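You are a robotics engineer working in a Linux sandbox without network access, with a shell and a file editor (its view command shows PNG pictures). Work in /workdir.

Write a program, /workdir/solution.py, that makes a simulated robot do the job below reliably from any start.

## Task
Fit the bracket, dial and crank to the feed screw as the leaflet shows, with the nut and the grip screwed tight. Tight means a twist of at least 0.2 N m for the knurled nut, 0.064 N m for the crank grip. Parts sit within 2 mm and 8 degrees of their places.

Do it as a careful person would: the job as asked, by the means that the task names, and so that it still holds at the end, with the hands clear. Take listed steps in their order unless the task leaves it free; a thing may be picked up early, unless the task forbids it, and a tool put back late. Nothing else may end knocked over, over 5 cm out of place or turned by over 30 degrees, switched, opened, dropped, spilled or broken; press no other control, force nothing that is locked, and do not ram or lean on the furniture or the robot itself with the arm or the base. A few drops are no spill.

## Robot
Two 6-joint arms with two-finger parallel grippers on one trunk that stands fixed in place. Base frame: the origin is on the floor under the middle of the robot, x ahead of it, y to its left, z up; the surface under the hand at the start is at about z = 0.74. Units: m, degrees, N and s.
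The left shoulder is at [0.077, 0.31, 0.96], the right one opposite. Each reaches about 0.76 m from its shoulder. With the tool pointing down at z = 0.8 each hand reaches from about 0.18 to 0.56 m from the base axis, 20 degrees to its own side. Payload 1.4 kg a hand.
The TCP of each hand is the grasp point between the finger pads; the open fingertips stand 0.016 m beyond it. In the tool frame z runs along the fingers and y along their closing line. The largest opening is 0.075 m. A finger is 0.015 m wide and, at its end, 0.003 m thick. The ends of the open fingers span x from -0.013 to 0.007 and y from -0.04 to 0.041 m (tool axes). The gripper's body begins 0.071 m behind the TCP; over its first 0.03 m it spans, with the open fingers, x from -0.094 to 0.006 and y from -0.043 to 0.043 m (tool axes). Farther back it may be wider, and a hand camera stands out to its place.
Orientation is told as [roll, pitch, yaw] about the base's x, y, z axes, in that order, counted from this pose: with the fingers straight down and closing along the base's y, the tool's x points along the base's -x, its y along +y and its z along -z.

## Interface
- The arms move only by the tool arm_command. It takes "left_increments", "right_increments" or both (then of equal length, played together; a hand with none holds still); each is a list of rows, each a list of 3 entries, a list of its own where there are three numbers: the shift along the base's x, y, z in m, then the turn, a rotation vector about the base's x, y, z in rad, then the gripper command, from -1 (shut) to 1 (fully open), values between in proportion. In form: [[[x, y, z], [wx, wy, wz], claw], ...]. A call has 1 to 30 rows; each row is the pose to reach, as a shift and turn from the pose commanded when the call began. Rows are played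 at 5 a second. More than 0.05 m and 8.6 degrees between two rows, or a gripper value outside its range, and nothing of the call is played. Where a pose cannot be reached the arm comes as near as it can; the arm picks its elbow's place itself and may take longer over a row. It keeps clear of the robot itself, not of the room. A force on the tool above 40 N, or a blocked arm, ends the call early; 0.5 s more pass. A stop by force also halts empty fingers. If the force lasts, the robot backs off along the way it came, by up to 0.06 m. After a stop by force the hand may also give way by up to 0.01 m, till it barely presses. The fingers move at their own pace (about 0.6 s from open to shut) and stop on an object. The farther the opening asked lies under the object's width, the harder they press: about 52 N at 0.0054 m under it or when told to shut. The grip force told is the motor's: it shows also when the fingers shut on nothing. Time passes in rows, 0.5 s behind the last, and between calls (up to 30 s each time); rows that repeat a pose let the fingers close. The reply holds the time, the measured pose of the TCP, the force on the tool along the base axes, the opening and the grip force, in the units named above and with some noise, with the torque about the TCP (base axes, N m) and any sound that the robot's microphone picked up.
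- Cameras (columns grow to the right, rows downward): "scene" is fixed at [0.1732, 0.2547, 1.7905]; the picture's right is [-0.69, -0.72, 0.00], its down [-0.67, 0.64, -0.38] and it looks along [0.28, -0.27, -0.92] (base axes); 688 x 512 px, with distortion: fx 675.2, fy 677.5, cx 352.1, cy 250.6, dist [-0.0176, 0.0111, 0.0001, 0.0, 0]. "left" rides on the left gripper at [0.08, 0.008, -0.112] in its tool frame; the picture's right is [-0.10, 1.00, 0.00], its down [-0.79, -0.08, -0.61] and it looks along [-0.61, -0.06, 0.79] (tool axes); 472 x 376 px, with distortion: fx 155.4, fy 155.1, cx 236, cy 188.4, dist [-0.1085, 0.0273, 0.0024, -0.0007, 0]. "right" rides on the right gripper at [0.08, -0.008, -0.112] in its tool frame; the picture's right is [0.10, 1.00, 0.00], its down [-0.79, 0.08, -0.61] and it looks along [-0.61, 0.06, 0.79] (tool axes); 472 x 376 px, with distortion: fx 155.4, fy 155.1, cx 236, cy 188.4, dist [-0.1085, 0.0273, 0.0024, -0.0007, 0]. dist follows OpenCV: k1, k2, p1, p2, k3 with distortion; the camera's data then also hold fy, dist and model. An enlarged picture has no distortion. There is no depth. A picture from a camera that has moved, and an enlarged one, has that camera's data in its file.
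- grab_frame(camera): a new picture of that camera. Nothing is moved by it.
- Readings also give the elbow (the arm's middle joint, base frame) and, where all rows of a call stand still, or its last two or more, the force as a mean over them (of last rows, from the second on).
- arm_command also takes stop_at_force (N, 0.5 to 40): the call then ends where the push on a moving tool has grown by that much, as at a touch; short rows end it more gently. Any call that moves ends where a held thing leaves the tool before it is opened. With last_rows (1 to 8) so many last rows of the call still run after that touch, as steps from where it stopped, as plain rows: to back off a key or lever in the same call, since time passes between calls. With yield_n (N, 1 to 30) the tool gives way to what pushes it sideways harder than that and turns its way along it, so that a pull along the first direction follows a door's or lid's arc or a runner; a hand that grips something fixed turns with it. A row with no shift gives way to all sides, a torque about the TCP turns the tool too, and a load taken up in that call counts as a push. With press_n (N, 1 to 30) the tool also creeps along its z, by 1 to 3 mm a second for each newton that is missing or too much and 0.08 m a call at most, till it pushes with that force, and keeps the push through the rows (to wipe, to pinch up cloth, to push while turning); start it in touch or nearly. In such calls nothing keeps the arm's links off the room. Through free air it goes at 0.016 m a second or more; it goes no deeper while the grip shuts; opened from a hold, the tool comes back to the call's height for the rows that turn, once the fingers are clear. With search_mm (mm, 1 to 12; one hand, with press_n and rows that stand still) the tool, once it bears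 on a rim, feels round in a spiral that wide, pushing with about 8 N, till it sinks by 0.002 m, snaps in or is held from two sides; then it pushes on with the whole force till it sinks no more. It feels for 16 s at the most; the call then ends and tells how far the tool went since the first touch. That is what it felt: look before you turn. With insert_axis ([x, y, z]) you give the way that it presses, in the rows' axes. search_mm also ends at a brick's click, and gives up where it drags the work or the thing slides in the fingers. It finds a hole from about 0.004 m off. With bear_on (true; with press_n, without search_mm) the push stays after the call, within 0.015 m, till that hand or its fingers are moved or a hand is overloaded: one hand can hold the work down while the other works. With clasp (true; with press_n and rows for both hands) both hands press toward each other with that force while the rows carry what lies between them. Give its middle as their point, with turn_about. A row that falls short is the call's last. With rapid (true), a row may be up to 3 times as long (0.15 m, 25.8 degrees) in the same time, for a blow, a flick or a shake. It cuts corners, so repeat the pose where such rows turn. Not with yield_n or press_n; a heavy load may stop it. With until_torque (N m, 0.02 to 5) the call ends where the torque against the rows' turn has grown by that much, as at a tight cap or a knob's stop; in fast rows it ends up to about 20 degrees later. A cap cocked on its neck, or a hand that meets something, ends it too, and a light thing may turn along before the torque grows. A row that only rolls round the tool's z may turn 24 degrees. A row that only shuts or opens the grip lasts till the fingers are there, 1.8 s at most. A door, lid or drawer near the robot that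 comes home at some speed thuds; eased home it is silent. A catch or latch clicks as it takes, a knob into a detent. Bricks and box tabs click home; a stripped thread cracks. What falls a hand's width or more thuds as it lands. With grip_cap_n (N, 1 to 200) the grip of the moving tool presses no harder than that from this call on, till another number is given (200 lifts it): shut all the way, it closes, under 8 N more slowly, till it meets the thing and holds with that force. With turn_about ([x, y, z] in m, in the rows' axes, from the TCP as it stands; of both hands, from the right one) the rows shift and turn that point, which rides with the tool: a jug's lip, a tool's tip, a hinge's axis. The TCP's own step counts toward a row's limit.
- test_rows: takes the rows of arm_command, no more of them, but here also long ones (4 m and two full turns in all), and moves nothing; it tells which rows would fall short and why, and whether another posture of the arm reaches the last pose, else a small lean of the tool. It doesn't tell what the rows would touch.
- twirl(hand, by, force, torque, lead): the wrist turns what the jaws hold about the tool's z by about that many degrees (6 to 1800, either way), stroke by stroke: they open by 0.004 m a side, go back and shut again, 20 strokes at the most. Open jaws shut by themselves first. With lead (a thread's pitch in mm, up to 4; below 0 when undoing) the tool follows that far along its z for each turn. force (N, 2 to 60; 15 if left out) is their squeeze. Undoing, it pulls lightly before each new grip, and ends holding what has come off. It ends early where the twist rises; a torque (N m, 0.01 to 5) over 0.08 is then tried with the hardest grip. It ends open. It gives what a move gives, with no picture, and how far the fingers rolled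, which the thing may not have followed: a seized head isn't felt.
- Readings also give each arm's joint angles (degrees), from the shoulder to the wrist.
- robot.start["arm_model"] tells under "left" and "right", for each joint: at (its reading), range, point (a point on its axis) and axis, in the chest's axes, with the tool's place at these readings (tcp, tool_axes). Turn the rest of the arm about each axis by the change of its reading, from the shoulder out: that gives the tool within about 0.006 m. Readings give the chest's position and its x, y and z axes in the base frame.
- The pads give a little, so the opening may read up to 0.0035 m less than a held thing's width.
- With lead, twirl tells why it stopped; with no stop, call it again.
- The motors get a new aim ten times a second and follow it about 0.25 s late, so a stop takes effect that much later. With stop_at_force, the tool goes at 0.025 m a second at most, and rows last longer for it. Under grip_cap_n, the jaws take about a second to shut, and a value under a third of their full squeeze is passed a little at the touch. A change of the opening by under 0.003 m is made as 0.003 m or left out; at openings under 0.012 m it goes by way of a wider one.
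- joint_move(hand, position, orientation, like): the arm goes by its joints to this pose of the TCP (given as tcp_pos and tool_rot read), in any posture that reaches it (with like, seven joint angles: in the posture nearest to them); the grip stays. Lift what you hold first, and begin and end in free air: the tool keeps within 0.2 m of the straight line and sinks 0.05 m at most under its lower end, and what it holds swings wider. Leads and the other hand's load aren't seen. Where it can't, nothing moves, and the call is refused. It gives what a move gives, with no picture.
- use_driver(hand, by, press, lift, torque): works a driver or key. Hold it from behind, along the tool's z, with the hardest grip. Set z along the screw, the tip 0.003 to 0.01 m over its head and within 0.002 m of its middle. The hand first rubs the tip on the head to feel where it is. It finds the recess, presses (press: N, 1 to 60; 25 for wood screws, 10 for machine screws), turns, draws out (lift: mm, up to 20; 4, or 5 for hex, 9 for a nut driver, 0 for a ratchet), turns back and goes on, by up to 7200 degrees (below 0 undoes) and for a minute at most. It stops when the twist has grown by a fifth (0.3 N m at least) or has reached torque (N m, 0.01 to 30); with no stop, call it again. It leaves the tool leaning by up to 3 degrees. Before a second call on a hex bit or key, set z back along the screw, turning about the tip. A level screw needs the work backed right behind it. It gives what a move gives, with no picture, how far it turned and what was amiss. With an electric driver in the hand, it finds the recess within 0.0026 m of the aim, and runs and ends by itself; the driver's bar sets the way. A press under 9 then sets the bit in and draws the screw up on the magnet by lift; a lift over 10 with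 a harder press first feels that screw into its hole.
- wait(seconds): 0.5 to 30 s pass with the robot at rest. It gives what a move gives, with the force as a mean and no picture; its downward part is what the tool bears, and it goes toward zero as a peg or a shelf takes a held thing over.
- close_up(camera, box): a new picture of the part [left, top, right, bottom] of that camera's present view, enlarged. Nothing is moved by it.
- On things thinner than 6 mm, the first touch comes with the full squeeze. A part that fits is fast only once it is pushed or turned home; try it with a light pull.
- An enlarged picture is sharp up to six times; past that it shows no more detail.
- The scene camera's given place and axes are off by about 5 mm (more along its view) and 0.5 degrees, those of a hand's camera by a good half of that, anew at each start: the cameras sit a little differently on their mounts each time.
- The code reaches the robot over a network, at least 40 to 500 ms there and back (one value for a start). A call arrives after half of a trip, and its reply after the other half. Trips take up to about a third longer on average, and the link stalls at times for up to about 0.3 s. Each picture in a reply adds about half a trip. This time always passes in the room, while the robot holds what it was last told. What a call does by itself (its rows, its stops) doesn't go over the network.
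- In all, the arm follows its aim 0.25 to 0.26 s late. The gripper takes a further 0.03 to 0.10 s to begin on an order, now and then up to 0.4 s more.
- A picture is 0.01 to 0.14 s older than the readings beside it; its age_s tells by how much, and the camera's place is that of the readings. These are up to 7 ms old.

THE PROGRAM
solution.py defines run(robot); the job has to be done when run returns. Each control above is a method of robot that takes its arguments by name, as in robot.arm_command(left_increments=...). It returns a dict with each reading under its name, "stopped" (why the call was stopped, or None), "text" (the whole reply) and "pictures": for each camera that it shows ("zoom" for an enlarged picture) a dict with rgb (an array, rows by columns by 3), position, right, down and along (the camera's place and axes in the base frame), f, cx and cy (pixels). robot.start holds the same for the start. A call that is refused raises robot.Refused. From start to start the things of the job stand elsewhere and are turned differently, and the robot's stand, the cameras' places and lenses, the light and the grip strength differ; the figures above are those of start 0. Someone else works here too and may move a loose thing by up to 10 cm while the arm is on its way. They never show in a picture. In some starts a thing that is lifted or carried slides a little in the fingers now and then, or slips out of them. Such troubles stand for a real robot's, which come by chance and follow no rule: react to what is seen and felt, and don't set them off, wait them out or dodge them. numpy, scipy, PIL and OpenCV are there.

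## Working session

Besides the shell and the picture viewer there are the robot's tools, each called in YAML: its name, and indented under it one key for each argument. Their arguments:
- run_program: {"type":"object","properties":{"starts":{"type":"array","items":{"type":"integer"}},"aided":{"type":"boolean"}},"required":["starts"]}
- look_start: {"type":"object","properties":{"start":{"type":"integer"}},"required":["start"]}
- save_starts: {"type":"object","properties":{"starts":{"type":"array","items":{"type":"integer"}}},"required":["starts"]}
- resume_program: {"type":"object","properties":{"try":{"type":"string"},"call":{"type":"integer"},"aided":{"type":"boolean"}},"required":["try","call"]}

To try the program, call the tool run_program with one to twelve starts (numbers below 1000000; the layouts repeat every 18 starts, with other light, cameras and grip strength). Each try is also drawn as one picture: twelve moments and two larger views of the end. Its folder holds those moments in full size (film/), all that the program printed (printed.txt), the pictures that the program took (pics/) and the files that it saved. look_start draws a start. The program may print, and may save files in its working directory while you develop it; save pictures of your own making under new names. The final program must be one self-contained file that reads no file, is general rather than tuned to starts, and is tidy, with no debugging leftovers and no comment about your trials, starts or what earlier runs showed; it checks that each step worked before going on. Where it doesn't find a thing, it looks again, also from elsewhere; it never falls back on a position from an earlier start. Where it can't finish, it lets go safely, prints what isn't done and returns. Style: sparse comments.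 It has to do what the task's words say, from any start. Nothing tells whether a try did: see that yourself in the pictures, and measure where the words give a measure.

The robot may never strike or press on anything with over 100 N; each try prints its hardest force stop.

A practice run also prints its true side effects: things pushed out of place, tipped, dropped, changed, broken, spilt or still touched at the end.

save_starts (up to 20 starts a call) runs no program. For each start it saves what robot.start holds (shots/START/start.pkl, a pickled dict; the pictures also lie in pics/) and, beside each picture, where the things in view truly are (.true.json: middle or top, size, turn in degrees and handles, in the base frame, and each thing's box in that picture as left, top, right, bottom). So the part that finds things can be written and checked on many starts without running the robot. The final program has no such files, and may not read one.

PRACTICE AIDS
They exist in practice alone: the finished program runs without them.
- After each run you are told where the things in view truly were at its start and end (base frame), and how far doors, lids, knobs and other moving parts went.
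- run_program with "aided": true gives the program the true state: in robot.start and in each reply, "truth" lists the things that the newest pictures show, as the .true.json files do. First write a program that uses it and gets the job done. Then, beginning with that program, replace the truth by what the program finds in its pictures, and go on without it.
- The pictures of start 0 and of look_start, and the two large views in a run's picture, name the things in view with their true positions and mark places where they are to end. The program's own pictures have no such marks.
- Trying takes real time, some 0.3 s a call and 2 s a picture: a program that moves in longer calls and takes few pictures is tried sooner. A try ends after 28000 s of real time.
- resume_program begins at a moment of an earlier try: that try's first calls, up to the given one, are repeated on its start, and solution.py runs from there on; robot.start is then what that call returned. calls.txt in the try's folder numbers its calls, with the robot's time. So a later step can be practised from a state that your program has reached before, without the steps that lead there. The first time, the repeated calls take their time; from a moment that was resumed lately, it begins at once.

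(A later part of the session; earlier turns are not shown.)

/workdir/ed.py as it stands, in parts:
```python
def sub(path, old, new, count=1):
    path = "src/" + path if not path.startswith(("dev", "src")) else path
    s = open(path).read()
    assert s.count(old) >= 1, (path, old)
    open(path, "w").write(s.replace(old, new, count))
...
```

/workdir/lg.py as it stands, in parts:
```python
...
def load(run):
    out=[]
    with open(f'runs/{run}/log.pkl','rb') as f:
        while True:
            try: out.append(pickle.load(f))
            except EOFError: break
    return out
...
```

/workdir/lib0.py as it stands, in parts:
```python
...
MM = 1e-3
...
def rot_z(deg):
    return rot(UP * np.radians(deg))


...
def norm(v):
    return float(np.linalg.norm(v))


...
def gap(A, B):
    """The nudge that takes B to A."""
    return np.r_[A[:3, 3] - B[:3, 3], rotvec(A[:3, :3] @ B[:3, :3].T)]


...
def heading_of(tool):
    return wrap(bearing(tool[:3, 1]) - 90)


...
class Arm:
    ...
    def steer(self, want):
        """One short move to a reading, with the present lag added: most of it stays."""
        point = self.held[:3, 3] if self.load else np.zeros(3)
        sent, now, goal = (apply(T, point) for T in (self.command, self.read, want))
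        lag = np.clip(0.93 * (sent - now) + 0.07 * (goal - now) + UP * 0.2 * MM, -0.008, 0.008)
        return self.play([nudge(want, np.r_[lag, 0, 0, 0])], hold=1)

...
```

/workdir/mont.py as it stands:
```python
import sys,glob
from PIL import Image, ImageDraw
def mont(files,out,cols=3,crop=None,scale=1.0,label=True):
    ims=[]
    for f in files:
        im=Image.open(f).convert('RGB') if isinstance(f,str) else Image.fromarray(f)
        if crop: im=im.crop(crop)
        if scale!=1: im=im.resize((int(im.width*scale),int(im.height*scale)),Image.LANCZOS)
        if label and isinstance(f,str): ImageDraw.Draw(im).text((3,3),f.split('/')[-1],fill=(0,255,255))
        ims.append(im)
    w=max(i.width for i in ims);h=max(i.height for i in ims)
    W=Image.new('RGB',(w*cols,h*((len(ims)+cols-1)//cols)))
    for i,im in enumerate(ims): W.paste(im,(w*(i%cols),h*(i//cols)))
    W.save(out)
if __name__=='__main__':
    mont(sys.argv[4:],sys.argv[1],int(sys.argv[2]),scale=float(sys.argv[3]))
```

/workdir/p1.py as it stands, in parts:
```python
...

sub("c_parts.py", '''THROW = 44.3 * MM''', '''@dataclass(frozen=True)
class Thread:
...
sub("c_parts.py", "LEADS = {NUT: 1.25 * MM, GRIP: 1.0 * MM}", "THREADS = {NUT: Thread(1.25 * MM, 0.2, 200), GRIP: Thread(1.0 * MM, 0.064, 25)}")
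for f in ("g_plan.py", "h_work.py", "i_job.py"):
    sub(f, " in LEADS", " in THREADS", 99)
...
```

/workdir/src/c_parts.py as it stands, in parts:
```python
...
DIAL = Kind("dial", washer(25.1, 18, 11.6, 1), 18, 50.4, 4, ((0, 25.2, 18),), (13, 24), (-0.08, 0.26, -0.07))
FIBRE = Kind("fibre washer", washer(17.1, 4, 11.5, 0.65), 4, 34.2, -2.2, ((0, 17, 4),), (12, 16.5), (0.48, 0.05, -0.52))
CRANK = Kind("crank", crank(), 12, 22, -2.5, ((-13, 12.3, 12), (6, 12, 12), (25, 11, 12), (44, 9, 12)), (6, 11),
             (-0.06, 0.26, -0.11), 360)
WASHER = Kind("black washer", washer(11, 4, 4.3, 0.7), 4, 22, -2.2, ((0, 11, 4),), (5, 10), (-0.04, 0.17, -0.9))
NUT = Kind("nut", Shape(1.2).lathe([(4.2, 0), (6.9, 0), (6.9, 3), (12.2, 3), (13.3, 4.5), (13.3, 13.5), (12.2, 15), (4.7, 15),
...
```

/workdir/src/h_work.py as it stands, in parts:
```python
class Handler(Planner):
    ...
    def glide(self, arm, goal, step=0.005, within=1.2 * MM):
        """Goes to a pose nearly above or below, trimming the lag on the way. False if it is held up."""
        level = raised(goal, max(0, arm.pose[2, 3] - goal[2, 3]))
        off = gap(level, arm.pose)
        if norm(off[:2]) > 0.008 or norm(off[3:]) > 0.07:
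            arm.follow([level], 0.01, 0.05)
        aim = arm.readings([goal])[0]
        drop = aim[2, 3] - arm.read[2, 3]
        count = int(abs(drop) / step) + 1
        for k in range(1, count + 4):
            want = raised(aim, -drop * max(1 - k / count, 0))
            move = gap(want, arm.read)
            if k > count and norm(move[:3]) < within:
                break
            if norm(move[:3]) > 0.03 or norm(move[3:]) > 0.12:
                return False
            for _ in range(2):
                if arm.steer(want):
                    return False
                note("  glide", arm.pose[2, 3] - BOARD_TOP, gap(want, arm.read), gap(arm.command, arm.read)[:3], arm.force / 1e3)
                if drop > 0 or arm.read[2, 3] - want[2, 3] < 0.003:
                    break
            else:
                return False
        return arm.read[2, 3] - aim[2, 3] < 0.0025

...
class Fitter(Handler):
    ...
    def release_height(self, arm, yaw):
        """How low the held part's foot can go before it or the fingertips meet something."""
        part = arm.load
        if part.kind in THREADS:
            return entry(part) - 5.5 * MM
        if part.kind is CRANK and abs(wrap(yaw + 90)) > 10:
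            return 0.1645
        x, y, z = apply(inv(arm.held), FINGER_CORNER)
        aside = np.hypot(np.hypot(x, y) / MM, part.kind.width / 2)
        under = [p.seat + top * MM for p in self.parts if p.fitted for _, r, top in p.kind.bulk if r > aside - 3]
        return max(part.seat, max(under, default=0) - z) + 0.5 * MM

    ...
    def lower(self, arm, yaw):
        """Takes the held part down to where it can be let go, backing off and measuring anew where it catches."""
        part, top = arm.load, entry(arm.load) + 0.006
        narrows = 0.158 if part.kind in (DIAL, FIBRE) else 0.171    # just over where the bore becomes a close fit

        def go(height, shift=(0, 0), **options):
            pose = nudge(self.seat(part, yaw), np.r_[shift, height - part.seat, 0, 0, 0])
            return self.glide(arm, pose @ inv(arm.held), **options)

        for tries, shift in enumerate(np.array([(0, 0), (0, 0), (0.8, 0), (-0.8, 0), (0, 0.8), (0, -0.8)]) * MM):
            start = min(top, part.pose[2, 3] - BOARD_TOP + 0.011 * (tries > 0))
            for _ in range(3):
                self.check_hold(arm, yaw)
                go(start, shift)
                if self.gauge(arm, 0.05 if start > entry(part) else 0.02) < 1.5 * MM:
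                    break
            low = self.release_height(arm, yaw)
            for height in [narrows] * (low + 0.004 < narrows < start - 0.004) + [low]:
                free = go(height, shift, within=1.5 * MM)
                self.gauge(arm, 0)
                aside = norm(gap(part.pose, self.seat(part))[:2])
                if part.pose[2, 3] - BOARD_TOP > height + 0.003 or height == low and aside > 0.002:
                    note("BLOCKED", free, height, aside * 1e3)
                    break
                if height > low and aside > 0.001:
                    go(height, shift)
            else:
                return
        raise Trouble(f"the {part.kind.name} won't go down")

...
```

View /tmp/m.png

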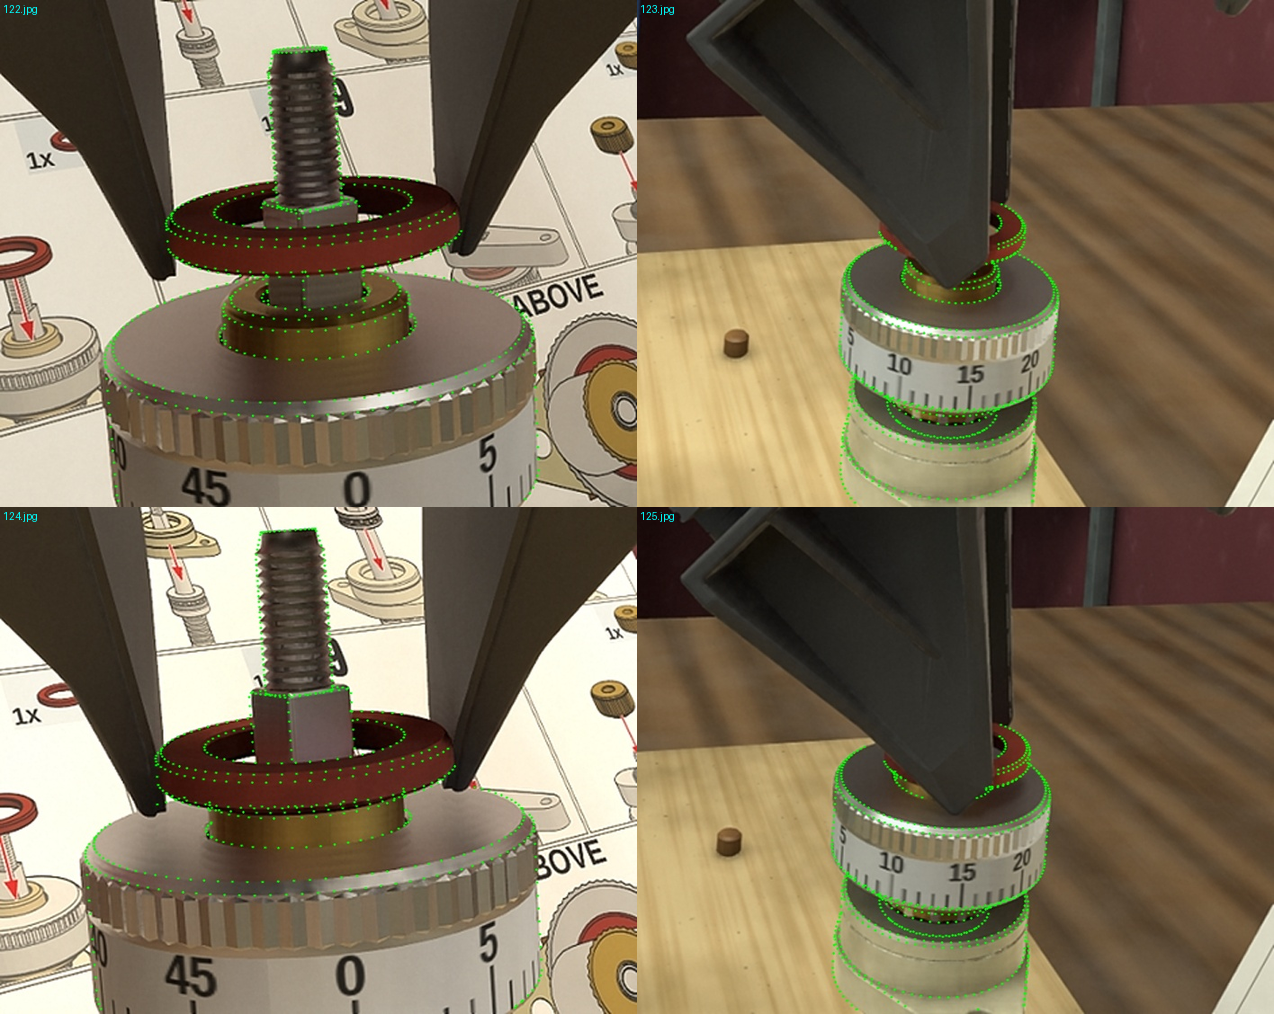

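```bash
cd /workdir && cat > t28.py <<'EOF'
import re,glob,collections,numpy as np,sys
D=collections.defaultdict(list)
for f in sorted(sum((glob.glob(f'runs/{r}_*/notes.txt') for r in sys.argv[1:]),[])):
    kind=None
    for l in open(f):
        m=re.match(r'\d+s PLAN (.*?) +(ferry )?(left|right) \S+ pitch (\S+)',l)
        if m: kind,p=m[1],np.radians(float(m[4]))
        m=re.match(r'\d+s grasp miss \[(.*)\]',l)
        if m:
            x,y,z=map(float,m[1].split()[:3]); D[kind].append((-x*np.cos(p)+z*np.sin(p),-x*np.sin(p)-z*np.cos(p)))
for k,v in D.items(): print(k,'fwd',np.round([a for a,b in v],1)[:9],'up',np.round([b for a,b in v],1)[:9])
EOF
python t28.py 034 037; grep -h -A8 "PLAN fibre" runs/03[47]*/notes.txt | grep -c .; for f in runs/03[47]*/notes.txt; do awk '/PLAN fibre/{p=1} /PLAN crank/{p=0} p' $f | grep "TRUE" | tail -2 | cut -c9-100 | paste - -; done
```

```text
thrust race fwd [ 0.6  1.6 -0.9 -1.2 -0.5  0.8  0.4 -0.9  0.1] up [ 0.7 -0.2  1.8 -0.1  1.2  1.7 -0.3  0.8  1.5]
bracket fwd [0.7 2.  0.5 1.3 0.5 0.5 1.2] up [ 0.4  0.6 -0.  -0.2 -0.2  0.5  0.7]
hub fwd [-1.8 -0.8 -1.7 -1.9 -2.  -1.6] up [2.1 1.4 1.4 0.8 0.7 0.2]
dial fwd [-0.8 -0.1  1.1  2.1  1.5 -1. ] up [-0.1  0.6  1.3  1.1  0.6  1. ]
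fibre washer fwd [ 1.2  1.  -2.4  1.8  2.1 -0.1] up [ 1.2 -0.3 -1.1  1.6  0.9  1.8]
crank fwd [ 1.3  0.4 -2.1  0.6  0.2  1.6  0.3 -0.8  1.6] up [ 2.1  0.6 -2.5 -0.7  0.5 -4.4 -0.2 -0.6  2.3]
black washer fwd [-1.1 -1.3  1.1 -0.3  0.8] up [-0.6 -0.2  1.4  1.   2.3]
nut fwd [-1.1 -0.6 -1.4 -0.1 -2.5 -0.3  0.4] up [ 1.2 -0.5 -1.2 -0.1  2.4  0.4  1.1]
grip fwd [0.7] up [-0.4]
59
RUE fibre washer [0.0 0.0 155.0] foot/top [152.0 157.0] tilt 0 yaw -80.0	RUE fibre washer [0.0 0.0 150.0] foot/top [148.0 152.0] tilt 0 yaw -80.0
RUE fibre washer [2.0 -1.0 153.0] foot/top [151.0 156.0] tilt 2 yaw -91.0	RUE fibre washer [0.0 0.0 150.0] foot/top [148.0 152.0] tilt 0 yaw -90.0
RUE fibre washer [-0.0 -1.0 152.0] foot/top [150.0 155.0] tilt 1 yaw -78.0	RUE fibre washer [-0.0 -1.0 150.0] foot/top [148.0 152.0] tilt 0 yaw -78.0
RUE fibre washer [3.0 1.0 155.0] foot/top [152.0 158.0] tilt 2 yaw -71.0	RUE fibre washer [3.0 1.0 153.0] foot/top [148.0 158.0] tilt 9 yaw -71.0
RUE fibre washer [0.0 0.0 155.0] foot/top [153.0 157.0] tilt 0 yaw -80.0	RUE fibre washer [0.0 0.0 150.0] foot/top [148.0 152.0] tilt 0 yaw -77.0
RUE fibre washer [3.0 -2.0 155.0] foot/top [152.0 158.0] tilt 3 yaw -79.0	RUE fibre washer [1.0 -1.0 167.0] foot/top [165.0 169.0] tilt 1 yaw -79.0
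```

```bash
cd /workdir && python - <<'EOF'
from ed import *
sub("c_parts.py", "4, 34.2, -2.2,", "4, 34.2, -1,")
sub("c_parts.py", "4, 22, -2.2,", "4, 22, -1.5,")
sub("h_work.py", "return max(part.seat, max(under, default=0) - z) + 0.5 * MM", "return max(part.seat, max(under, default=0) + MM - z) + 0.5 * MM")
sub("h_work.py", '''            for _ in range(2):
                if arm.steer(want):
                    return False
''', '''            for again in (False, True):
                if arm.steer(want):
                    return False
''')
sub("h_work.py", '''                if drop > 0 or arm.read[2, 3] - want[2, 3] < 0.003:
                    break
''', '''                off = gap(arm.read, want)
                if (drop > 0 or off[2] < 0.003) and (again or not arm.load or norm(off[:2]) < 1.3 * MM):
                    break
''')
sub("h_work.py", '''        for tries, shift in enumerate(np.array([(0, 0), (0, 0), (0.8, 0), (-0.8, 0), (0, 0.8), (0, -0.8)]) * MM):
''', '''        # A touch from above drives the soft hand forward, so the aim is a little short.
        shifts = np.array([(-0.6, 0), (-0.6, 0), (-1.4, 0), (0.3, 0), (-0.6, 0.8), (-0.6, -0.8)]) * MM
        for tries, shift in enumerate(shifts @ rot_z(heading_of(arm.pose))[:2, :2].T):
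''')
sub("h_work.py", "for height in [narrows] * (low + 0.004 < narrows < start - 0.004) + [low]:", "for height in [narrows, low] if low + 0.004 < narrows < start - 0.004 else [low]:")
sub("h_work.py", "if height > low and aside > 0.001:", "if height > low and aside > 0.0013:")
EOF
sh build.sh e0.py
```

```text
(no output)
```

run_program:
  starts: [54,59]
  aided: true

```text
start 54: the program ran to its end; ended at 1361 s after 945 calls; force stops 0; side effects: none; picture: runs/038_start54/film.png
truly, at the start (base frame, m): thrust race middle [0.365, 0.025, 0.766], turned -90.0 degrees; thrust race middle [0.365, 0.085, 0.766], turned -90.0 degrees; screw bracket middle [0.44, 0.041, 0.765], turned 139.0 degrees; dial hub middle [0.365, 0.239, 0.768], turned -8.0 degrees; graduated dial middle [0.541, 0.21, 0.764], turned -85.0 degrees; fibre washer middle [0.365, -0.195, 0.764], turned -90.0 degrees; crank arm middle [0.48, -0.249, 0.768], turned -90.0 degrees; black washer middle [0.365, -0.26, 0.764], turned -90.0 degrees; knurled nut middle [0.556, -0.176, 0.763], turned -171.0 degrees; crank grip middle [0.48, -0.355, 0.788], turned -90.0 degrees; feed screw middle [0.48, -0.085, 0.845], turned -90.0 degrees; feed screw board middle [0.445, -0.085, 0.758], turned -90.0 degrees
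truly, at the end (base frame, m): screw bracket middle [0.48, -0.085, 0.866], turned 91.0 degrees; graduated dial middle [0.48, -0.085, 0.893], turned -115.0 degrees; fibre washer middle [0.48, -0.085, 0.904], turned -78.0 degrees; crank arm middle [0.479, -0.098, 0.913], turned -94.0 degrees; black washer middle [0.48, -0.085, 0.921], turned -75.0 degrees; knurled nut middle [0.48, -0.085, 0.93], turned 135.0 degrees; crank grip middle [0.546, -0.396, 0.763], turned -127.0 degrees
Stopped: the grip wasn't found. Not done: grip

start 59: the program crashed; ended at 309 s after 218 calls; force stops 0; side effects: none; picture: runs/038_start59/film.png
truly, at the start (base frame, m): thrust race middle [0.465, 0.125, 0.766], turned -90.0 degrees; thrust race middle [0.465, 0.185, 0.766], turned -90.0 degrees; screw bracket middle [0.439, 0.032, 0.765], turned 53.0 degrees; dial hub middle [0.626, 0.231, 0.768], turned -4.0 degrees; graduated dial middle [0.472, 0.302, 0.764], turned 38.0 degrees; fibre washer middle [0.465, -0.095, 0.764], turned -90.0 degrees; crank arm middle [0.58, -0.149, 0.768], turned -90.0 degrees; black washer middle [0.465, -0.16, 0.764], turned -90.0 degrees; knurled nut middle [0.434, -0.309, 0.763], turned 101.0 degrees; crank grip middle [0.58, -0.255, 0.788], turned -90.0 degrees
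truly, at the end (base frame, m): thrust race middle [0.58, 0.015, 0.851], turned -109.0 degrees; thrust race middle [0.503, 0.038, 0.759], turned -125.0 degrees; screw bracket middle [0.58, 0.015, 0.866], turned 93.0 degrees; dial hub middle [0.626, 0.231, 0.768], turned -4.0 degrees; graduated dial middle [0.472, 0.302, 0.764], turned 38.0 degrees; fibre washer middle [0.465, -0.095, 0.764], turned -90.0 degrees; crank arm middle [0.58, -0.149, 0.768], turned -90.0 degrees; black washer middle [0.465, -0.16, 0.764], turned -90.0 degrees; knurled nut middle [0.434, -0.309, 0.763], turned 101.0 degrees; crank grip middle [0.58, -0.255, 0.788], turned -90.0 degrees; feed screw middle [0.58, 0.015, 0.845], turned -90.0 degrees; feed screw board middle [0.545, 0.015, 0.758], turned -90.0 degrees; leaflet middle [0.815, -0.097, 0.873], turned -89.0 degrees
too many troubles
```

```bash
cd /workdir && cat > nf.sh <<'EOF'
grep "PLAN\|TROUBLE\|BLOCKED\|STOPPED\|SHORT\|TEXT\|strokes\|twists\|GAVE" runs/$1/notes.txt | cut -c1-${2:-150}
EOF
sh nf.sh 038_start54; echo; sh nf.sh 038_start59; awk '/PLAN thrust/{n++} n>=2' runs/038_start59/notes.txt | grep -v glide | head -70 | cut -c1-140
```

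```text
10s PLAN thrust race  right 11.9 pitch 45.0 50.0 31.1
12s BLOCKED False 0.171 2.140
13s PLAN bracket  right 11.6 pitch 45.0 40.6 -5.885
16s PLAN thrust race  left 11.9 pitch 45.0 -40.0 -38.9
19s PLAN hub  right 11.9 pitch 45.0 60.0 31.1
21s PLAN dial  left 9.912 pitch 45.0 -10.000 -38.9
24s PLAN fibre washer  right 11.9 pitch 45.0 20.0 31.1
26s PLAN crank  right 13.6 pitch 45.0 91.1 91.1
29s PLAN black washer  right 8.199 pitch 40.0 10.0 31.1
31s PLAN nut  right 9.858 pitch 45.0 10.000 71.1
34s strokes right 45.0 95.0 -45.0
39s twists (0.365 0.304 0.294 0.322)
39s PLAN grip  right 11.9 pitch 45.0 -10.0 71.1
42s BLOCKED False 0.159 4.812
43s BLOCKED False 0.159 3.933
44s BLOCKED False 0.159 2.598
45s BLOCKED False 0.159 3.537
46s BLOCKED False 0.159 3.578
47s BLOCKED False 0.159 4.278
47s TROUBLE Trouble the grip won't go down
48s TROUBLE Lost the grip didn't stay where it was set down
61s GAVE UP the grip wasn't found

8s PLAN thrust race  left 11.5 pitch 52.0 -20.0 -39.9
11s PLAN bracket  left 11.3 pitch 52.0 -36.1 3.102
14s PLAN thrust race  left 11.7 pitch 45.0 -20.0 -29.9
16s TROUBLE Trouble the thrust race has shifted too far in the fingers
16s TEXT 203 heard: thud
16s PLAN thrust race  left 11.9 pitch 45.0 -30.7 -39.9
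16s TROUBLE Lost the fingers didn't close on the thrust race
17s TROUBLE Trouble no hand can take the thrust race where it lies
17s TROUBLE Trouble no hand can take the thrust race where it lies
17s TROUBLE Trouble no hand can take the thrust race where it lies
17s TROUBLE Trouble no hand can take the thrust race where it lies
14s PLAN thrust race  left 11.7 pitch 45.0 -20.0 -29.9
14s travel left [460.3 186.8 815.4] [41.2 30.4 30.4]
14s look left 0.714 [0.3 -2.0 0.7 -0.0 -0.2 -0.1] #61
14s measure thrust race 0 (0.542 0.657 0.964) [-114.6 169.6 7.1] 0.009 -0.000 #62
14s moved [0.9 -0.3 0.1 -0.0 -0.0 -0.0]
14s held 0.892 [-0.5 -1.1 0.2 0.1 0.3 -0.0] at [-115.1 168.8 7.3] 0.212 #63
14s width 24.8 22.7
14s held 0.916 [0.0 0.8 0.1 -0.0 -0.1 0.0] at [-113.6 168.4 42.3] 0.430 #64
14s grasp miss [1.7 0.1 -1.5 -0.3 0.5 0.0]
14s travel left [578.4 16.9 974.5] [33.2 17.7 17.7]
14s look left 0.729 [-1.2 -1.1 -0.3 -0.0 -0.1 -0.1] #65
15s watch 0 1.632 0.982 0.333
15s   sight 0.943 [0.2 0.0 0.2]
15s   sight 0.943 [-0.0 0.0 -0.0]
15s   sight 0.881 [0.7 -0.6 -0.5]
15s   sight 0.887 [0.0 0.0 0.0]
15s held 0.865 [-0.3 -0.0 -0.3 0.1 0.1 0.0] at [-2.6 -2.6 199.8] 0.309 #66 #67
15s    TRUE thrust race [-0.0 0.0 96.0] foot/top [92.0 101.0] tilt 0 yaw -109.0
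15s    TRUE thrust race [-3.0 -3.0 204.0] foot/top [200.0 209.0] tilt 0 yaw -101.0
15s   sight 0.881 [0.6 -0.1 0.7]
15s   sight 0.877 [0.0 -0.0 0.0]
15s   sight 0.816 [0.8 -0.7 -0.6]
15s   sight 0.889 [0.0 0.0 0.0]
15s held 0.883 [1.3 -1.0 -0.9 -1.4 -2.3 -0.0] at [-2.6 0.5 179.6] 2.399 #68 #69
15s    TRUE thrust race [-0.0 0.0 96.0] foot/top [92.0 101.0] tilt 0 yaw -109.0
15s    TRUE thrust race [-3.0 1.0 184.0] foot/top [179.0 189.0] tilt 2 yaw -101.0
15s   sight 0.876 [0.8 -0.4 1.1]
15s   sight 0.864 [0.0 -0.0 -0.0]
15s   sight 0.836 [0.8 -0.8 -0.6]
15s   sight 0.883 [-0.0 0.0 0.0]
16s held 0.688 [2.7 -1.5 -1.4 -5.1 -8.5 0.0] at [-1.6 0.4 177.9] 9.408 #70 #71
16s    TRUE thrust race [-0.0 0.0 96.0] foot/top [92.0 101.0] tilt 0 yaw -109.0
16s    TRUE thrust race [-5.0 2.0 184.0] foot/top [176.0 192.0] tilt 13 yaw -101.0
16s TROUBLE Trouble the thrust race has shifted too far in the fingers
16s    TRUE thrust race [-0.0 0.0 96.0] foot/top [92.0 101.0] tilt 0 yaw -109.0
16s    TRUE thrust race [-5.0 2.0 184.0] foot/top [176.0 192.0] tilt 13 yaw -101.0
16s CHECKPOINT p2_1 call 202 t 285.4
16s TEXT 203 heard: thud
16s PLAN thrust race  left 11.9 pitch 45.0 -30.7 -39.9
16s travel left [572.4 19.9 985.1] [78.1 28.5 28.5]
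16s look left 0.804 [-0.4 -0.4 -1.2 -0.0 -0.1 -0.1] #72
16s held 0.417 [-1.0 -0.9 -4.7 0.1 0.2 0.0] at [-2.5 -0.4 173.1] 9.314 #73
16s width 6.800 42.3
16s TROUBLE Lost the fingers didn't close on the thrust race
16s    TRUE thrust race [-0.0 0.0 96.0] foot/top [92.0 101.0] tilt 0 yaw -109.0
16s    TRUE thrust race [-77.0 23.0 4.0] foot/top [0.0 9.0] tilt 180 yaw -125.0
16s CHECKPOINT p2_2 call 214 t 304.7
16s   sight 0.872 [-0.1 0.1 0.2]
16s   sight 0.893 [0.3 -0.2 0.1]
16s   sight 0.843 [0.7 -0.6 -0.6]
16s   sight 0.898 [0.0 0.1 0.1]
17s   cocked? 0.469 0.530 [0.2 1.4 -5.4 1.2 -2.1 -10.6]
17s inspect thrust race 0.469 [0.1 -0.2 -4.9 -0.1 0.2 -10.7] #74 #75
17s    TRUE thrust race [-0.0 0.0 96.0] foot/top [92.0 101.0] tilt 0 yaw -109.0
17s    TRUE thrust race [-77.0 23.0 4.0] foot/top [0.0 9.0] tilt 180 yaw -125.0
17s TROUBLE Trouble no hand can take the thrust race where it lies
17s    TRUE thrust race [-0.0 0.0 96.0] foot/top [92.0 101.0] tilt 0 yaw -109.0
17s    TRUE thrust race [-77.0 23.0 4.0] foot/top [0.0 9.0] tilt 180 yaw -125.0
17s CHECKPOINT p2_3 call 218 t 308.3
17s TROUBLE Trouble no hand can take the thrust race where it lies
17s    TRUE thrust race [-0.0 0.0 96.0] foot/top [92.0 101.0] tilt 0 yaw -109.0
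17s    TRUE thrust race [-77.0 23.0 4.0] foot/top [0.0 9.0] tilt 180 yaw -125.0
17s CHECKPOINT p2_4 call 218 t 308.3
17s TROUBLE Trouble no hand can take the thrust race where it lies
17s    TRUE thrust race [-0.0 0.0 96.0] foot/top [92.0 101.0] tilt 0 yaw -109.0
17s    TRUE thrust race [-77.0 23.0 4.0] foot/top [0.0 9.0] tilt 180 yaw -125.0
17s CHECKPOINT p2_5 call 218 t 308.3
17s TROUBLE Trouble no hand can take the thrust race where it lies
17s    TRUE thrust race [-0.0 0.0 96.0] foot/top [92.0 101.0] tilt 0 yaw -109.0
17s    TRUE thrust race [-77.0 23.0 4.0] foot/top [0.0 9.0] tilt 180 yaw -125.0
```

```bash
cd /workdir && awk '/strokes/{p=1} /twists/{p=0} p' runs/038_start54/notes.txt | grep "dry\|piece\|TRUE\|inspect" | awk '/piece/{printf "%s ", $5; next} /TRUE/{print "| w", $9,$10, $NF; next} {print}' | cut -c1-140;  awk '/strokes/{p=1} /twists/{p=0} p' runs/038_start54/notes.txt | grep "piece\|held" | tail -14 | cut -c1-140
```

```text
34s  dry 95.0 -0.014 [0.1 -2.0 177.2]
34s  dry 60.0 0.087 [-1.0 -1.5 177.0]
34s  dry 25.0 0.070 [-0.5 0.6 177.0]
35s  dry -10.0 0.090 [-0.1 2.3 174.6]
35s  dry -45.0 0.072 [-0.4 1.9 175.0]
-0.023 0.048 0.021 0.020 | w [175.0 190.0] 40.0
-0.017 0.047 0.066 0.011 | w [174.0 189.0] -101.0
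0.005 0.065 0.023 -0.034 | w [174.0 189.0] 119.0
0.050 0.020 0.033 0.004 | w [173.0 188.0] -20.0
0.009 0.026 0.058 0.060 | w [173.0 188.0] -161.0
-0.010 0.006 0.045 0.073 | w [172.0 187.0] 59.0
0.024 0.026 0.031 0.018 | w [172.0 187.0] -81.0
0.011 -0.005 0.019 -0.074 | w [171.0 186.0] 140.0
0.015 0.004 0.065 0.012 | w [171.0 186.0] 0.000
0.015 -0.002 0.025 0.061 | w [170.0 185.0] -140.0
0.004 0.016 0.060 0.020 | w [170.0 185.0] 80.0
-0.004 0.010 0.063 0.039 | w [169.0 184.0] -60.0
0.020 0.055 0.023 0.039 | w [169.0 184.0] 161.0
-0.011 -0.001 0.016 -0.023 | w [169.0 184.0] 20.0
0.015 0.042 0.090 0.140 | w [168.0 183.0] -119.0
0.129 0.328 | w [168.0 183.0] 174.0
0.365 | w [168.0 183.0] 141.0
0.304 | w [168.0 183.0] 134.0
0.294 | w [168.0 183.0] 134.0
0.322 | w [168.0 183.0] 134.0
39s inspect nut 0.858 [0.5 0.1 0.3 0.3 0.0 -0.0] #219
| w [168.0 183.0] 134.0
38s   piece 2 twist 0.042 w 24.6 [3.2 -0.2 2.3 -0.0 -0.8 -0.2] [5.9 2.6 -0.7] None
38s   piece 3 twist 0.090 w 24.6 [2.7 -1.1 2.0 -0.3 -0.8 -0.5] [-3.6 -3.4 -1.3] None
38s   piece 4 twist 0.140 w 24.6 [1.8 -2.5 2.2 -0.8 -0.7 -0.4] [-4.6 -5.4 0.2] None
38s held 0.877 [1.1 0.2 1.3 0.0 -0.0 0.0] at [-0.2 -3.4 169.6] 0.140 #214
38s   piece 1 twist 0.129 w 24.6 [0.1 -0.9 -1.6 -0.4 0.3 -0.5] [5.3 -0.1 1.8] None
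38s   piece 2 twist 0.328 w 24.6 [1.6 -0.8 -1.6 0.2 -0.0 -0.9] [-2.8 -3.8 -1.0] None
38s held 0.907 [-0.0 -0.4 -0.3 0.0 -0.0 0.0] at [-0.0 -3.6 169.0] 0.236 #215
38s   piece 1 twist 0.365 w 24.6 [0.1 -0.9 -2.8 -0.2 0.5 -1.4] [4.5 0.2 2.4] None
38s held 0.899 [-0.3 0.3 -0.0 0.0 -0.0 0.0] at [-0.2 -3.0 168.9] 0.084 #216
38s   piece 1 twist 0.304 w 24.6 [-0.6 -0.5 0.2 0.1 0.8 -1.0] [7.5 2.8 0.2] None
39s held 0.907 [-0.3 -0.1 -0.0 0.0 -0.0 0.0] at [-0.4 -2.9 168.7] 0.148 #217
39s   piece 1 twist 0.294 w 24.6 [-0.8 -0.7 0.1 -0.0 0.8 -1.0] [7.9 2.9 -1.3] None
39s held 0.890 [0.3 -0.3 0.1 0.0 -0.0 0.0] at [-0.1 -3.3 168.6] 0.162 #218
39s   piece 1 twist 0.322 w 24.6 [-0.9 -0.5 -0.1 -0.0 0.8 -1.4] [6.6 2.1 -0.7] None
```

```bash
cd /workdir && awk '/PLAN thrust/{n++} n>=2' runs/038_start59/notes.txt | grep -v "sight\|96.0" | sed -n 16,42p | cut -c1-120; echo; awk '/PLAN grip/{n++} n>=1' runs/038_start54/notes.txt | grep -v "glide" | head -52 | cut -c1-130
```

```text
14s grasp miss [1.7 0.1 -1.5 -0.3 0.5 0.0]
14s travel left [578.4 16.9 974.5] [33.2 17.7 17.7]
14s look left 0.729 [-1.2 -1.1 -0.3 -0.0 -0.1 -0.1] #65
15s watch 0 1.632 0.982 0.333
15s held 0.865 [-0.3 -0.0 -0.3 0.1 0.1 0.0] at [-2.6 -2.6 199.8] 0.309 #66 #67
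15s    TRUE thrust race [-3.0 -3.0 204.0] foot/top [200.0 209.0] tilt 0 yaw -101.0
15s   glide 0.214 [-0.2 -0.6 -0.1 -0.2 -0.2 0.8] [1.4 1.0 0.4] [2.6 -2.1 1.9]
15s   glide 0.210 [-0.1 0.0 -0.2 -0.2 -0.2 0.8] [1.3 0.9 0.1] [1.9 -1.0 0.8]
15s   glide 0.204 [0.7 0.1 1.2 -0.3 -0.3 0.8] [2.0 0.9 1.2] [3.3 -1.4 2.0]
15s   glide 0.208 [-2.1 0.4 -2.5 -0.0 0.3 0.8] [0.0 1.2 -1.1] [-8.5 3.7 -1.4]
15s   glide 0.201 [1.6 0.0 5.0 -0.4 -0.5 0.9] [1.5 1.2 4.0] [6.8 -3.5 2.0]
15s   glide 0.210 [-3.3 1.6 -4.4 0.2 0.7 0.8] [-1.6 2.7 -0.2] [-6.2 2.7 -3.0]
15s   glide 0.201 [2.6 -2.0 5.0 -0.4 -0.5 0.8] [0.7 0.7 4.7] [8.1 -3.5 0.5]
15s   glide 0.213 [-3.0 2.4 -7.5 0.4 1.0 0.9] [-1.9 2.9 -2.5] [-8.7 3.9 -2.5]
15s   glide 0.200 [2.9 -1.3 6.1 -0.3 -0.3 0.8] [0.7 1.7 3.4] [8.1 -3.6 0.6]
15s held 0.883 [1.3 -1.0 -0.9 -1.4 -2.3 -0.0] at [-2.6 0.5 179.6] 2.399 #68 #69
15s    TRUE thrust race [-3.0 1.0 184.0] foot/top [179.0 189.0] tilt 2 yaw -101.0
15s   glide 0.210 [-4.1 2.3 -7.2 0.6 1.1 0.7] [-2.7 3.9 -3.4] [-8.6 3.9 -2.6]
15s   glide 0.196 [3.0 -1.9 6.6 -0.0 0.0 0.7] [-0.2 2.1 3.1] [9.6 -4.2 1.5]
15s   glide 0.215 [-2.1 1.6 -7.5 0.5 1.1 0.7] [-2.0 3.4 -3.7] [-8.7 4.8 -2.2]
15s   glide 0.200 [3.4 -1.6 6.9 -0.1 -0.2 0.8] [1.1 1.8 3.1] [8.2 -3.6 2.6]
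15s   glide 0.213 [-3.2 1.5 -6.1 0.4 1.0 0.7] [-1.9 3.0 -2.6] [-9.3 4.8 -2.7]
15s   glide 0.200 [3.3 -2.0 7.0 -0.3 -0.4 0.7] [1.0 1.0 4.3] [8.2 -4.8 1.3]
15s   glide 0.213 [-3.3 1.3 -6.4 0.4 1.0 0.7] [-1.9 2.0 -1.7] [-9.8 4.6 -4.0]
15s   glide 0.200 [4.6 -1.6 6.5 -0.3 -0.6 0.8] [2.3 0.5 4.6] [9.3 -4.7 1.7]
15s   glide 0.215 [-3.9 1.4 -8.3 0.4 1.0 0.6] [-1.2 1.6 -3.3] [-9.3 4.5 -2.3]
15s   glide 0.199 [3.7 -1.5 7.4 -0.3 -0.4 0.8] [2.0 0.2 3.9] [8.2 -5.4 1.7]

39s PLAN grip  right 11.9 pitch 45.0 -10.0 71.1
39s travel right [487.0 -349.5 834.9] [29.5 7.6 7.6]
39s look right 0.852 [-1.0 3.0 -0.0 0.2 -0.0 -0.1] #220
39s measure grip 0 (0.833 0.561) [1.6 -270.7 3.5] 1.034 0.000 #221
39s moved [2.2 -0.8 -2.0 0.2 1.0 0.0]
39s held 0.933 [-1.7 1.2 0.6 -0.0 -0.0 0.0] at [0.2 -270.0 4.2] 1.015 #222
39s held 0.945 [-0.0 0.9 0.9 0.0 0.1 0.0] at [0.1 -269.4 5.0] 1.125 #223
39s width 16.4 25.9
40s held 0.794 [-0.2 0.1 0.1 0.1 0.7 0.0] at [0.6 -270.1 39.5] 1.685 #224
40s grasp miss [0.6 0.3 -1.0 0.3 0.6 -0.1]
40s travel right [485.6 -126.1 978.1] [33.1 17.0 17.0]
40s look right 0.708 [1.2 0.9 0.0 -0.0 0.4 0.1] #225
40s watch 88 1.567 0.975 0.272
40s travel left [301.2 -116.9 938.7] [132.9 61.2 72.8]
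40s look left 0.631 [-0.1 -0.4 1.1 -0.0 0.1 -0.1] #226
40s   sight 0.677 [-0.1 -0.5 0.6]
40s   sight 0.000 [0.0 0.0 0.0]
40s   sight 0.684 [-0.1 -0.1 0.1]
40s   sight 0.000 [0.0 0.0 0.0]
40s   cocked? 0.505 0.506 [-1.5 0.6 -1.0 -5.8 6.7 -90.2]
40s inspect crank 0.505 [0.5 -0.4 -0.2 0.2 0.5 -89.6] #227 #228
40s    TRUE crank arm [-2.0 -14.0 158.0] foot/top [152.0 164.0] tilt 0 yaw -97.0
41s   sight 0.615 [0.0 -0.1 0.1]
41s   sight 0.315 [-0.5 -0.1 -0.1]
41s   sight 0.728 [-0.0 0.1 0.5]
41s   sight 0.767 [0.0 -0.0 0.0]
41s held 0.722 [-0.3 -1.2 -0.2 -0.2 0.1 0.0] at [-0.6 -47.5 185.3] 1.030 #229 #230
41s    TRUE crank grip [-1.0 -47.0 214.0] foot/top [185.0 243.0] tilt 2 yaw -10.0
41s   sight 0.605 [-0.6 -0.2 0.1]
41s   sight 0.293 [0.6 0.7 0.3]
41s   sight 0.745 [-0.0 0.2 0.6]
41s   sight 0.719 [0.0 0.0 -0.0]
41s held 0.762 [0.4 0.3 0.4 1.4 -0.5 -0.0] at [1.4 -44.9 171.1] 0.644 #231 #232
41s    TRUE crank grip [2.0 -45.0 200.0] foot/top [170.0 229.0] tilt 2 yaw -10.0
41s   sight 0.536 [1.3 -1.6 -2.7]
41s   sight 0.307 [1.0 -0.2 0.0]
41s   sight 0.742 [0.1 0.2 0.5]
41s   sight 0.717 [0.0 -0.0 0.0]
42s held 0.480 [-1.6 0.0 2.8 -0.0 0.0 0.0] at [1.2 -39.9 164.7] 2.931 #233 #234
42s    TRUE crank grip [1.0 -40.0 193.0] foot/top [162.0 223.0] tilt 7 yaw -9.000
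42s BLOCKED False 0.159 4.812
42s   sight 0.580 [-0.5 -0.2 0.2]
42s   sight 0.278 [0.3 -0.1 -0.0]
42s   sight 0.735 [0.1 0.3 0.8]
42s   sight 0.712 [0.0 0.1 -0.0]
42s held 0.782 [-0.2 -7.4 -1.8 -10.0 3.3 0.0] at [0.7 -52.7 168.1] 9.997 #235 #236
42s    TRUE crank grip [2.0 -48.0 196.0] foot/top [166.0 227.0] tilt 10 yaw -9.000
42s   sight 0.581 [-0.5 0.1 0.8]
42s   sight 0.249 [0.7 0.0 0.1]
42s   sight 0.731 [0.1 0.4 0.8]
42s   sight 0.724 [0.1 -0.0 0.0]
42s held 0.775 [0.3 -0.4 -0.5 -0.3 0.1 0.0] at [1.1 -45.8 169.8] 1.134 #237 #238
```

```bash
cd /workdir && grep -n "SLACK\|bias" src_v2/*.py | cut -c1-160; awk '/def steer/{p=1} /def check_load/{p=0} p' src_v2/d_arm.py; python mont.py /tmp/m.png 2 0.8 runs/038_start54/dbg/227.jpg runs/038_start54/dbg/228.jpg runs/038_start54/dbg/231.jpg runs/038_start54/dbg/232.jpg
```

```text
src_v2/d_arm.py:15:    SLACK = np.radians([0.56, 0.5, 1.46, 0.89, 0.67, 0.65])
src_v2/d_arm.py:28:        self.command, self.bias = self.read, np.zeros(6)
src_v2/d_arm.py:146:        sent, now, ideal = self.chain.solve([self.command, self.read, nudge(want, self.bias)])[0]
src_v2/d_arm.py:151:            return self.SLACK * np.tanh((self.TAKE_UP * (q - sent) + self.LINGER * (sent - now)) / self.SLACK)
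src_v2/d_arm.py:157:        self.bias[:3] += np.clip(0.3 * gap(want, self.read)[:3], -0.6 * MM, 0.6 * MM)
src_v2/d_arm.py:170:        path, self.bias = [self.command, *self.readings(poses)], np.r_[UP * 0.8 * MM, 0, 0, 0]
src_v2/h_work.py:25:                note("  glide", arm.pose[2, 3] - BOARD_TOP, gap(want, arm.read), arm.bias[:3], arm.force / 1e3)
    def steer(self, want):
        """One short move to a reading. The big joints make up for the lag that friction will leave in all."""
        sent, now, ideal = self.chain.solve([self.command, self.read, nudge(want, self.bias)])[0]
        J = self.chain.forward(now[None])[1][0]
        J = J[:3] + np.cross(J[3:].T, self.read[:3, :3] @ (self.held[:3, 3] if self.load else np.zeros(3))).T

        def lag(q):
            return self.SLACK * np.tanh((self.TAKE_UP * (q - sent) + self.LINGER * (sent - now)) / self.SLACK)

        q = ideal.copy()
        for _ in range(5):
            q[:3] += np.linalg.solve(J[:, :3].T @ J[:, :3] + 1e-5 * np.eye(3), J[:, :3].T @ J @ (ideal - q + lag(q)))
        stopped = self.play(list(self.chain.forward(q[None])[0]), hold=1)
        self.bias[:3] += np.clip(0.3 * gap(want, self.read)[:3], -0.6 * MM, 0.6 * MM)
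        return stopped
```

View /tmp/m.png

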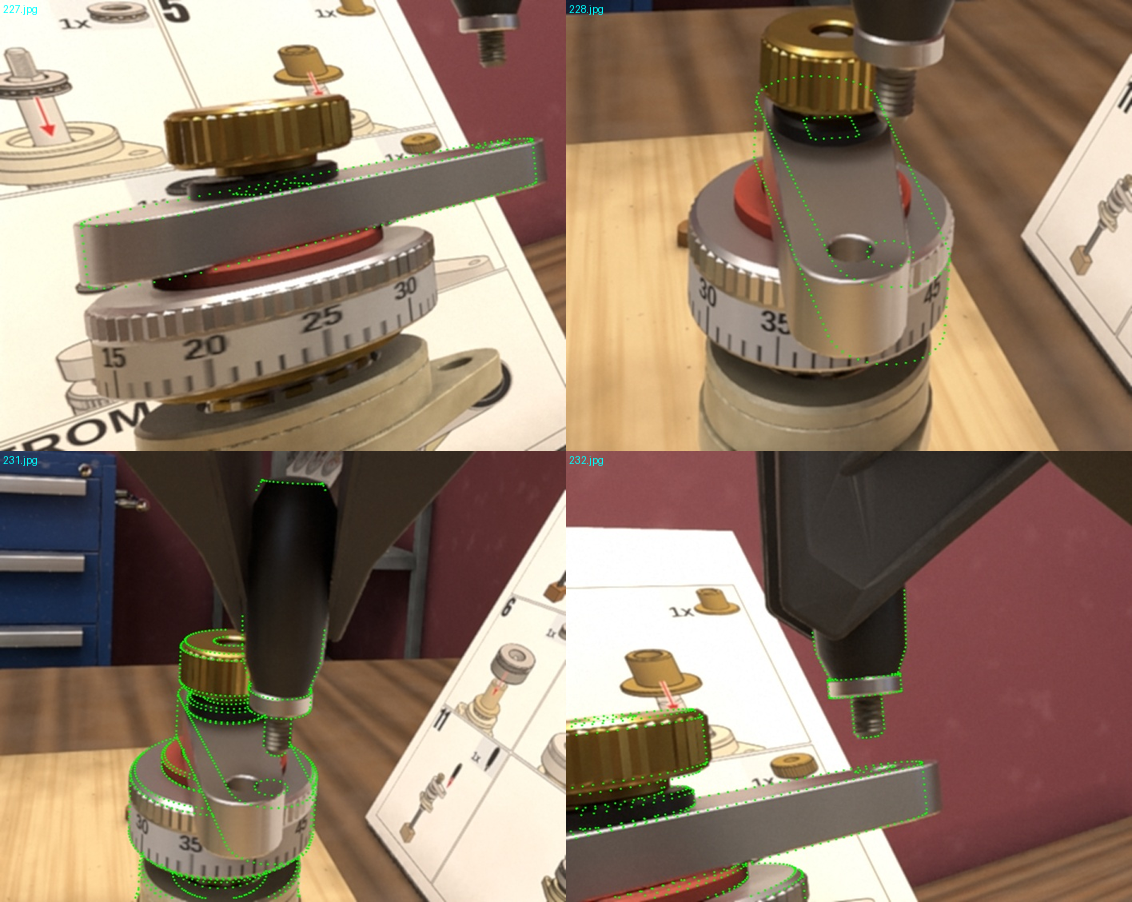

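View /workdir/runs/038_start54/film.png

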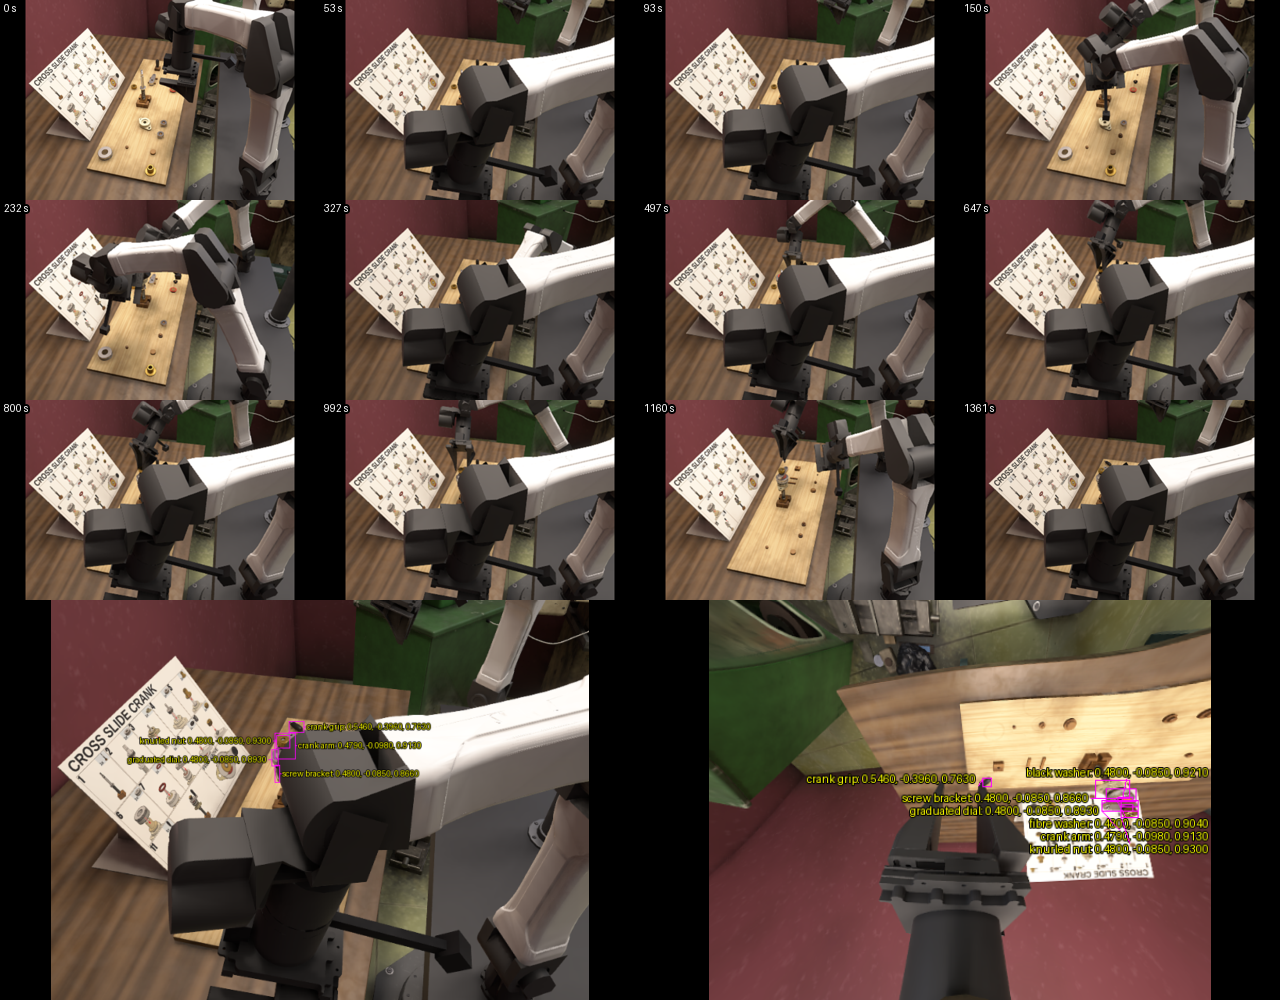

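```bash
cd /workdir && ls runs/038_start54 runs/038_start54/film | head -50 | tr '\n' ' '; python - <<'EOF'
import json,glob
f=sorted(glob.glob('/workdir/shots/0/pics/*scene*.true.json'))[0]
d=json.load(open(f)); print(d.keys())
for t in d['things']:
    if 'crank' in t['name']: print(t)
for k in d:
    if k!='things': print(k,str(d[k])[:900])
EOF
```

```text
runs/038_start54: calls.txt dbg film film.png log.pkl notes.txt pics printed.txt solution.py state_p0_0.pkl state_p1_0.pkl state_p2_0.pkl state_p3_0.pkl state_p4_0.pkl state_p5_0.pkl state_p6_0.pkl state_p7_0.pkl state_p8_0.pkl state_p8_1.pkl state_p9_0.pkl state_p9_1.pkl state_p9_2.pkl  runs/038_start54/film: 00_0s.png 01_53s.png 02_93s.png 03_150s.png 04_232s.png 05_327s.png 06_497s.png 07_647s.png 08_800s.png 09_992s.png 10_1160s.png 11_1361s.png dict_keys(['time_s', 'things'])
{'name': 'crank arm', 'centre': [0.48, -0.249, 0.768], 'size': [0.079, 0.024, 0.012], 'yaw': -90.0, 'tilt': 0, 'foot_top_z': [0.762, 0.774], 'box': [419, 149, 450, 184]}
{'name': 'crank grip', 'centre': [0.48, -0.355, 0.788], 'size': [0.018, 0.018, 0.058], 'yaw': -90.0, 'tilt': 0, 'foot_top_z': [0.759, 0.817]}
time_s 0.0
```

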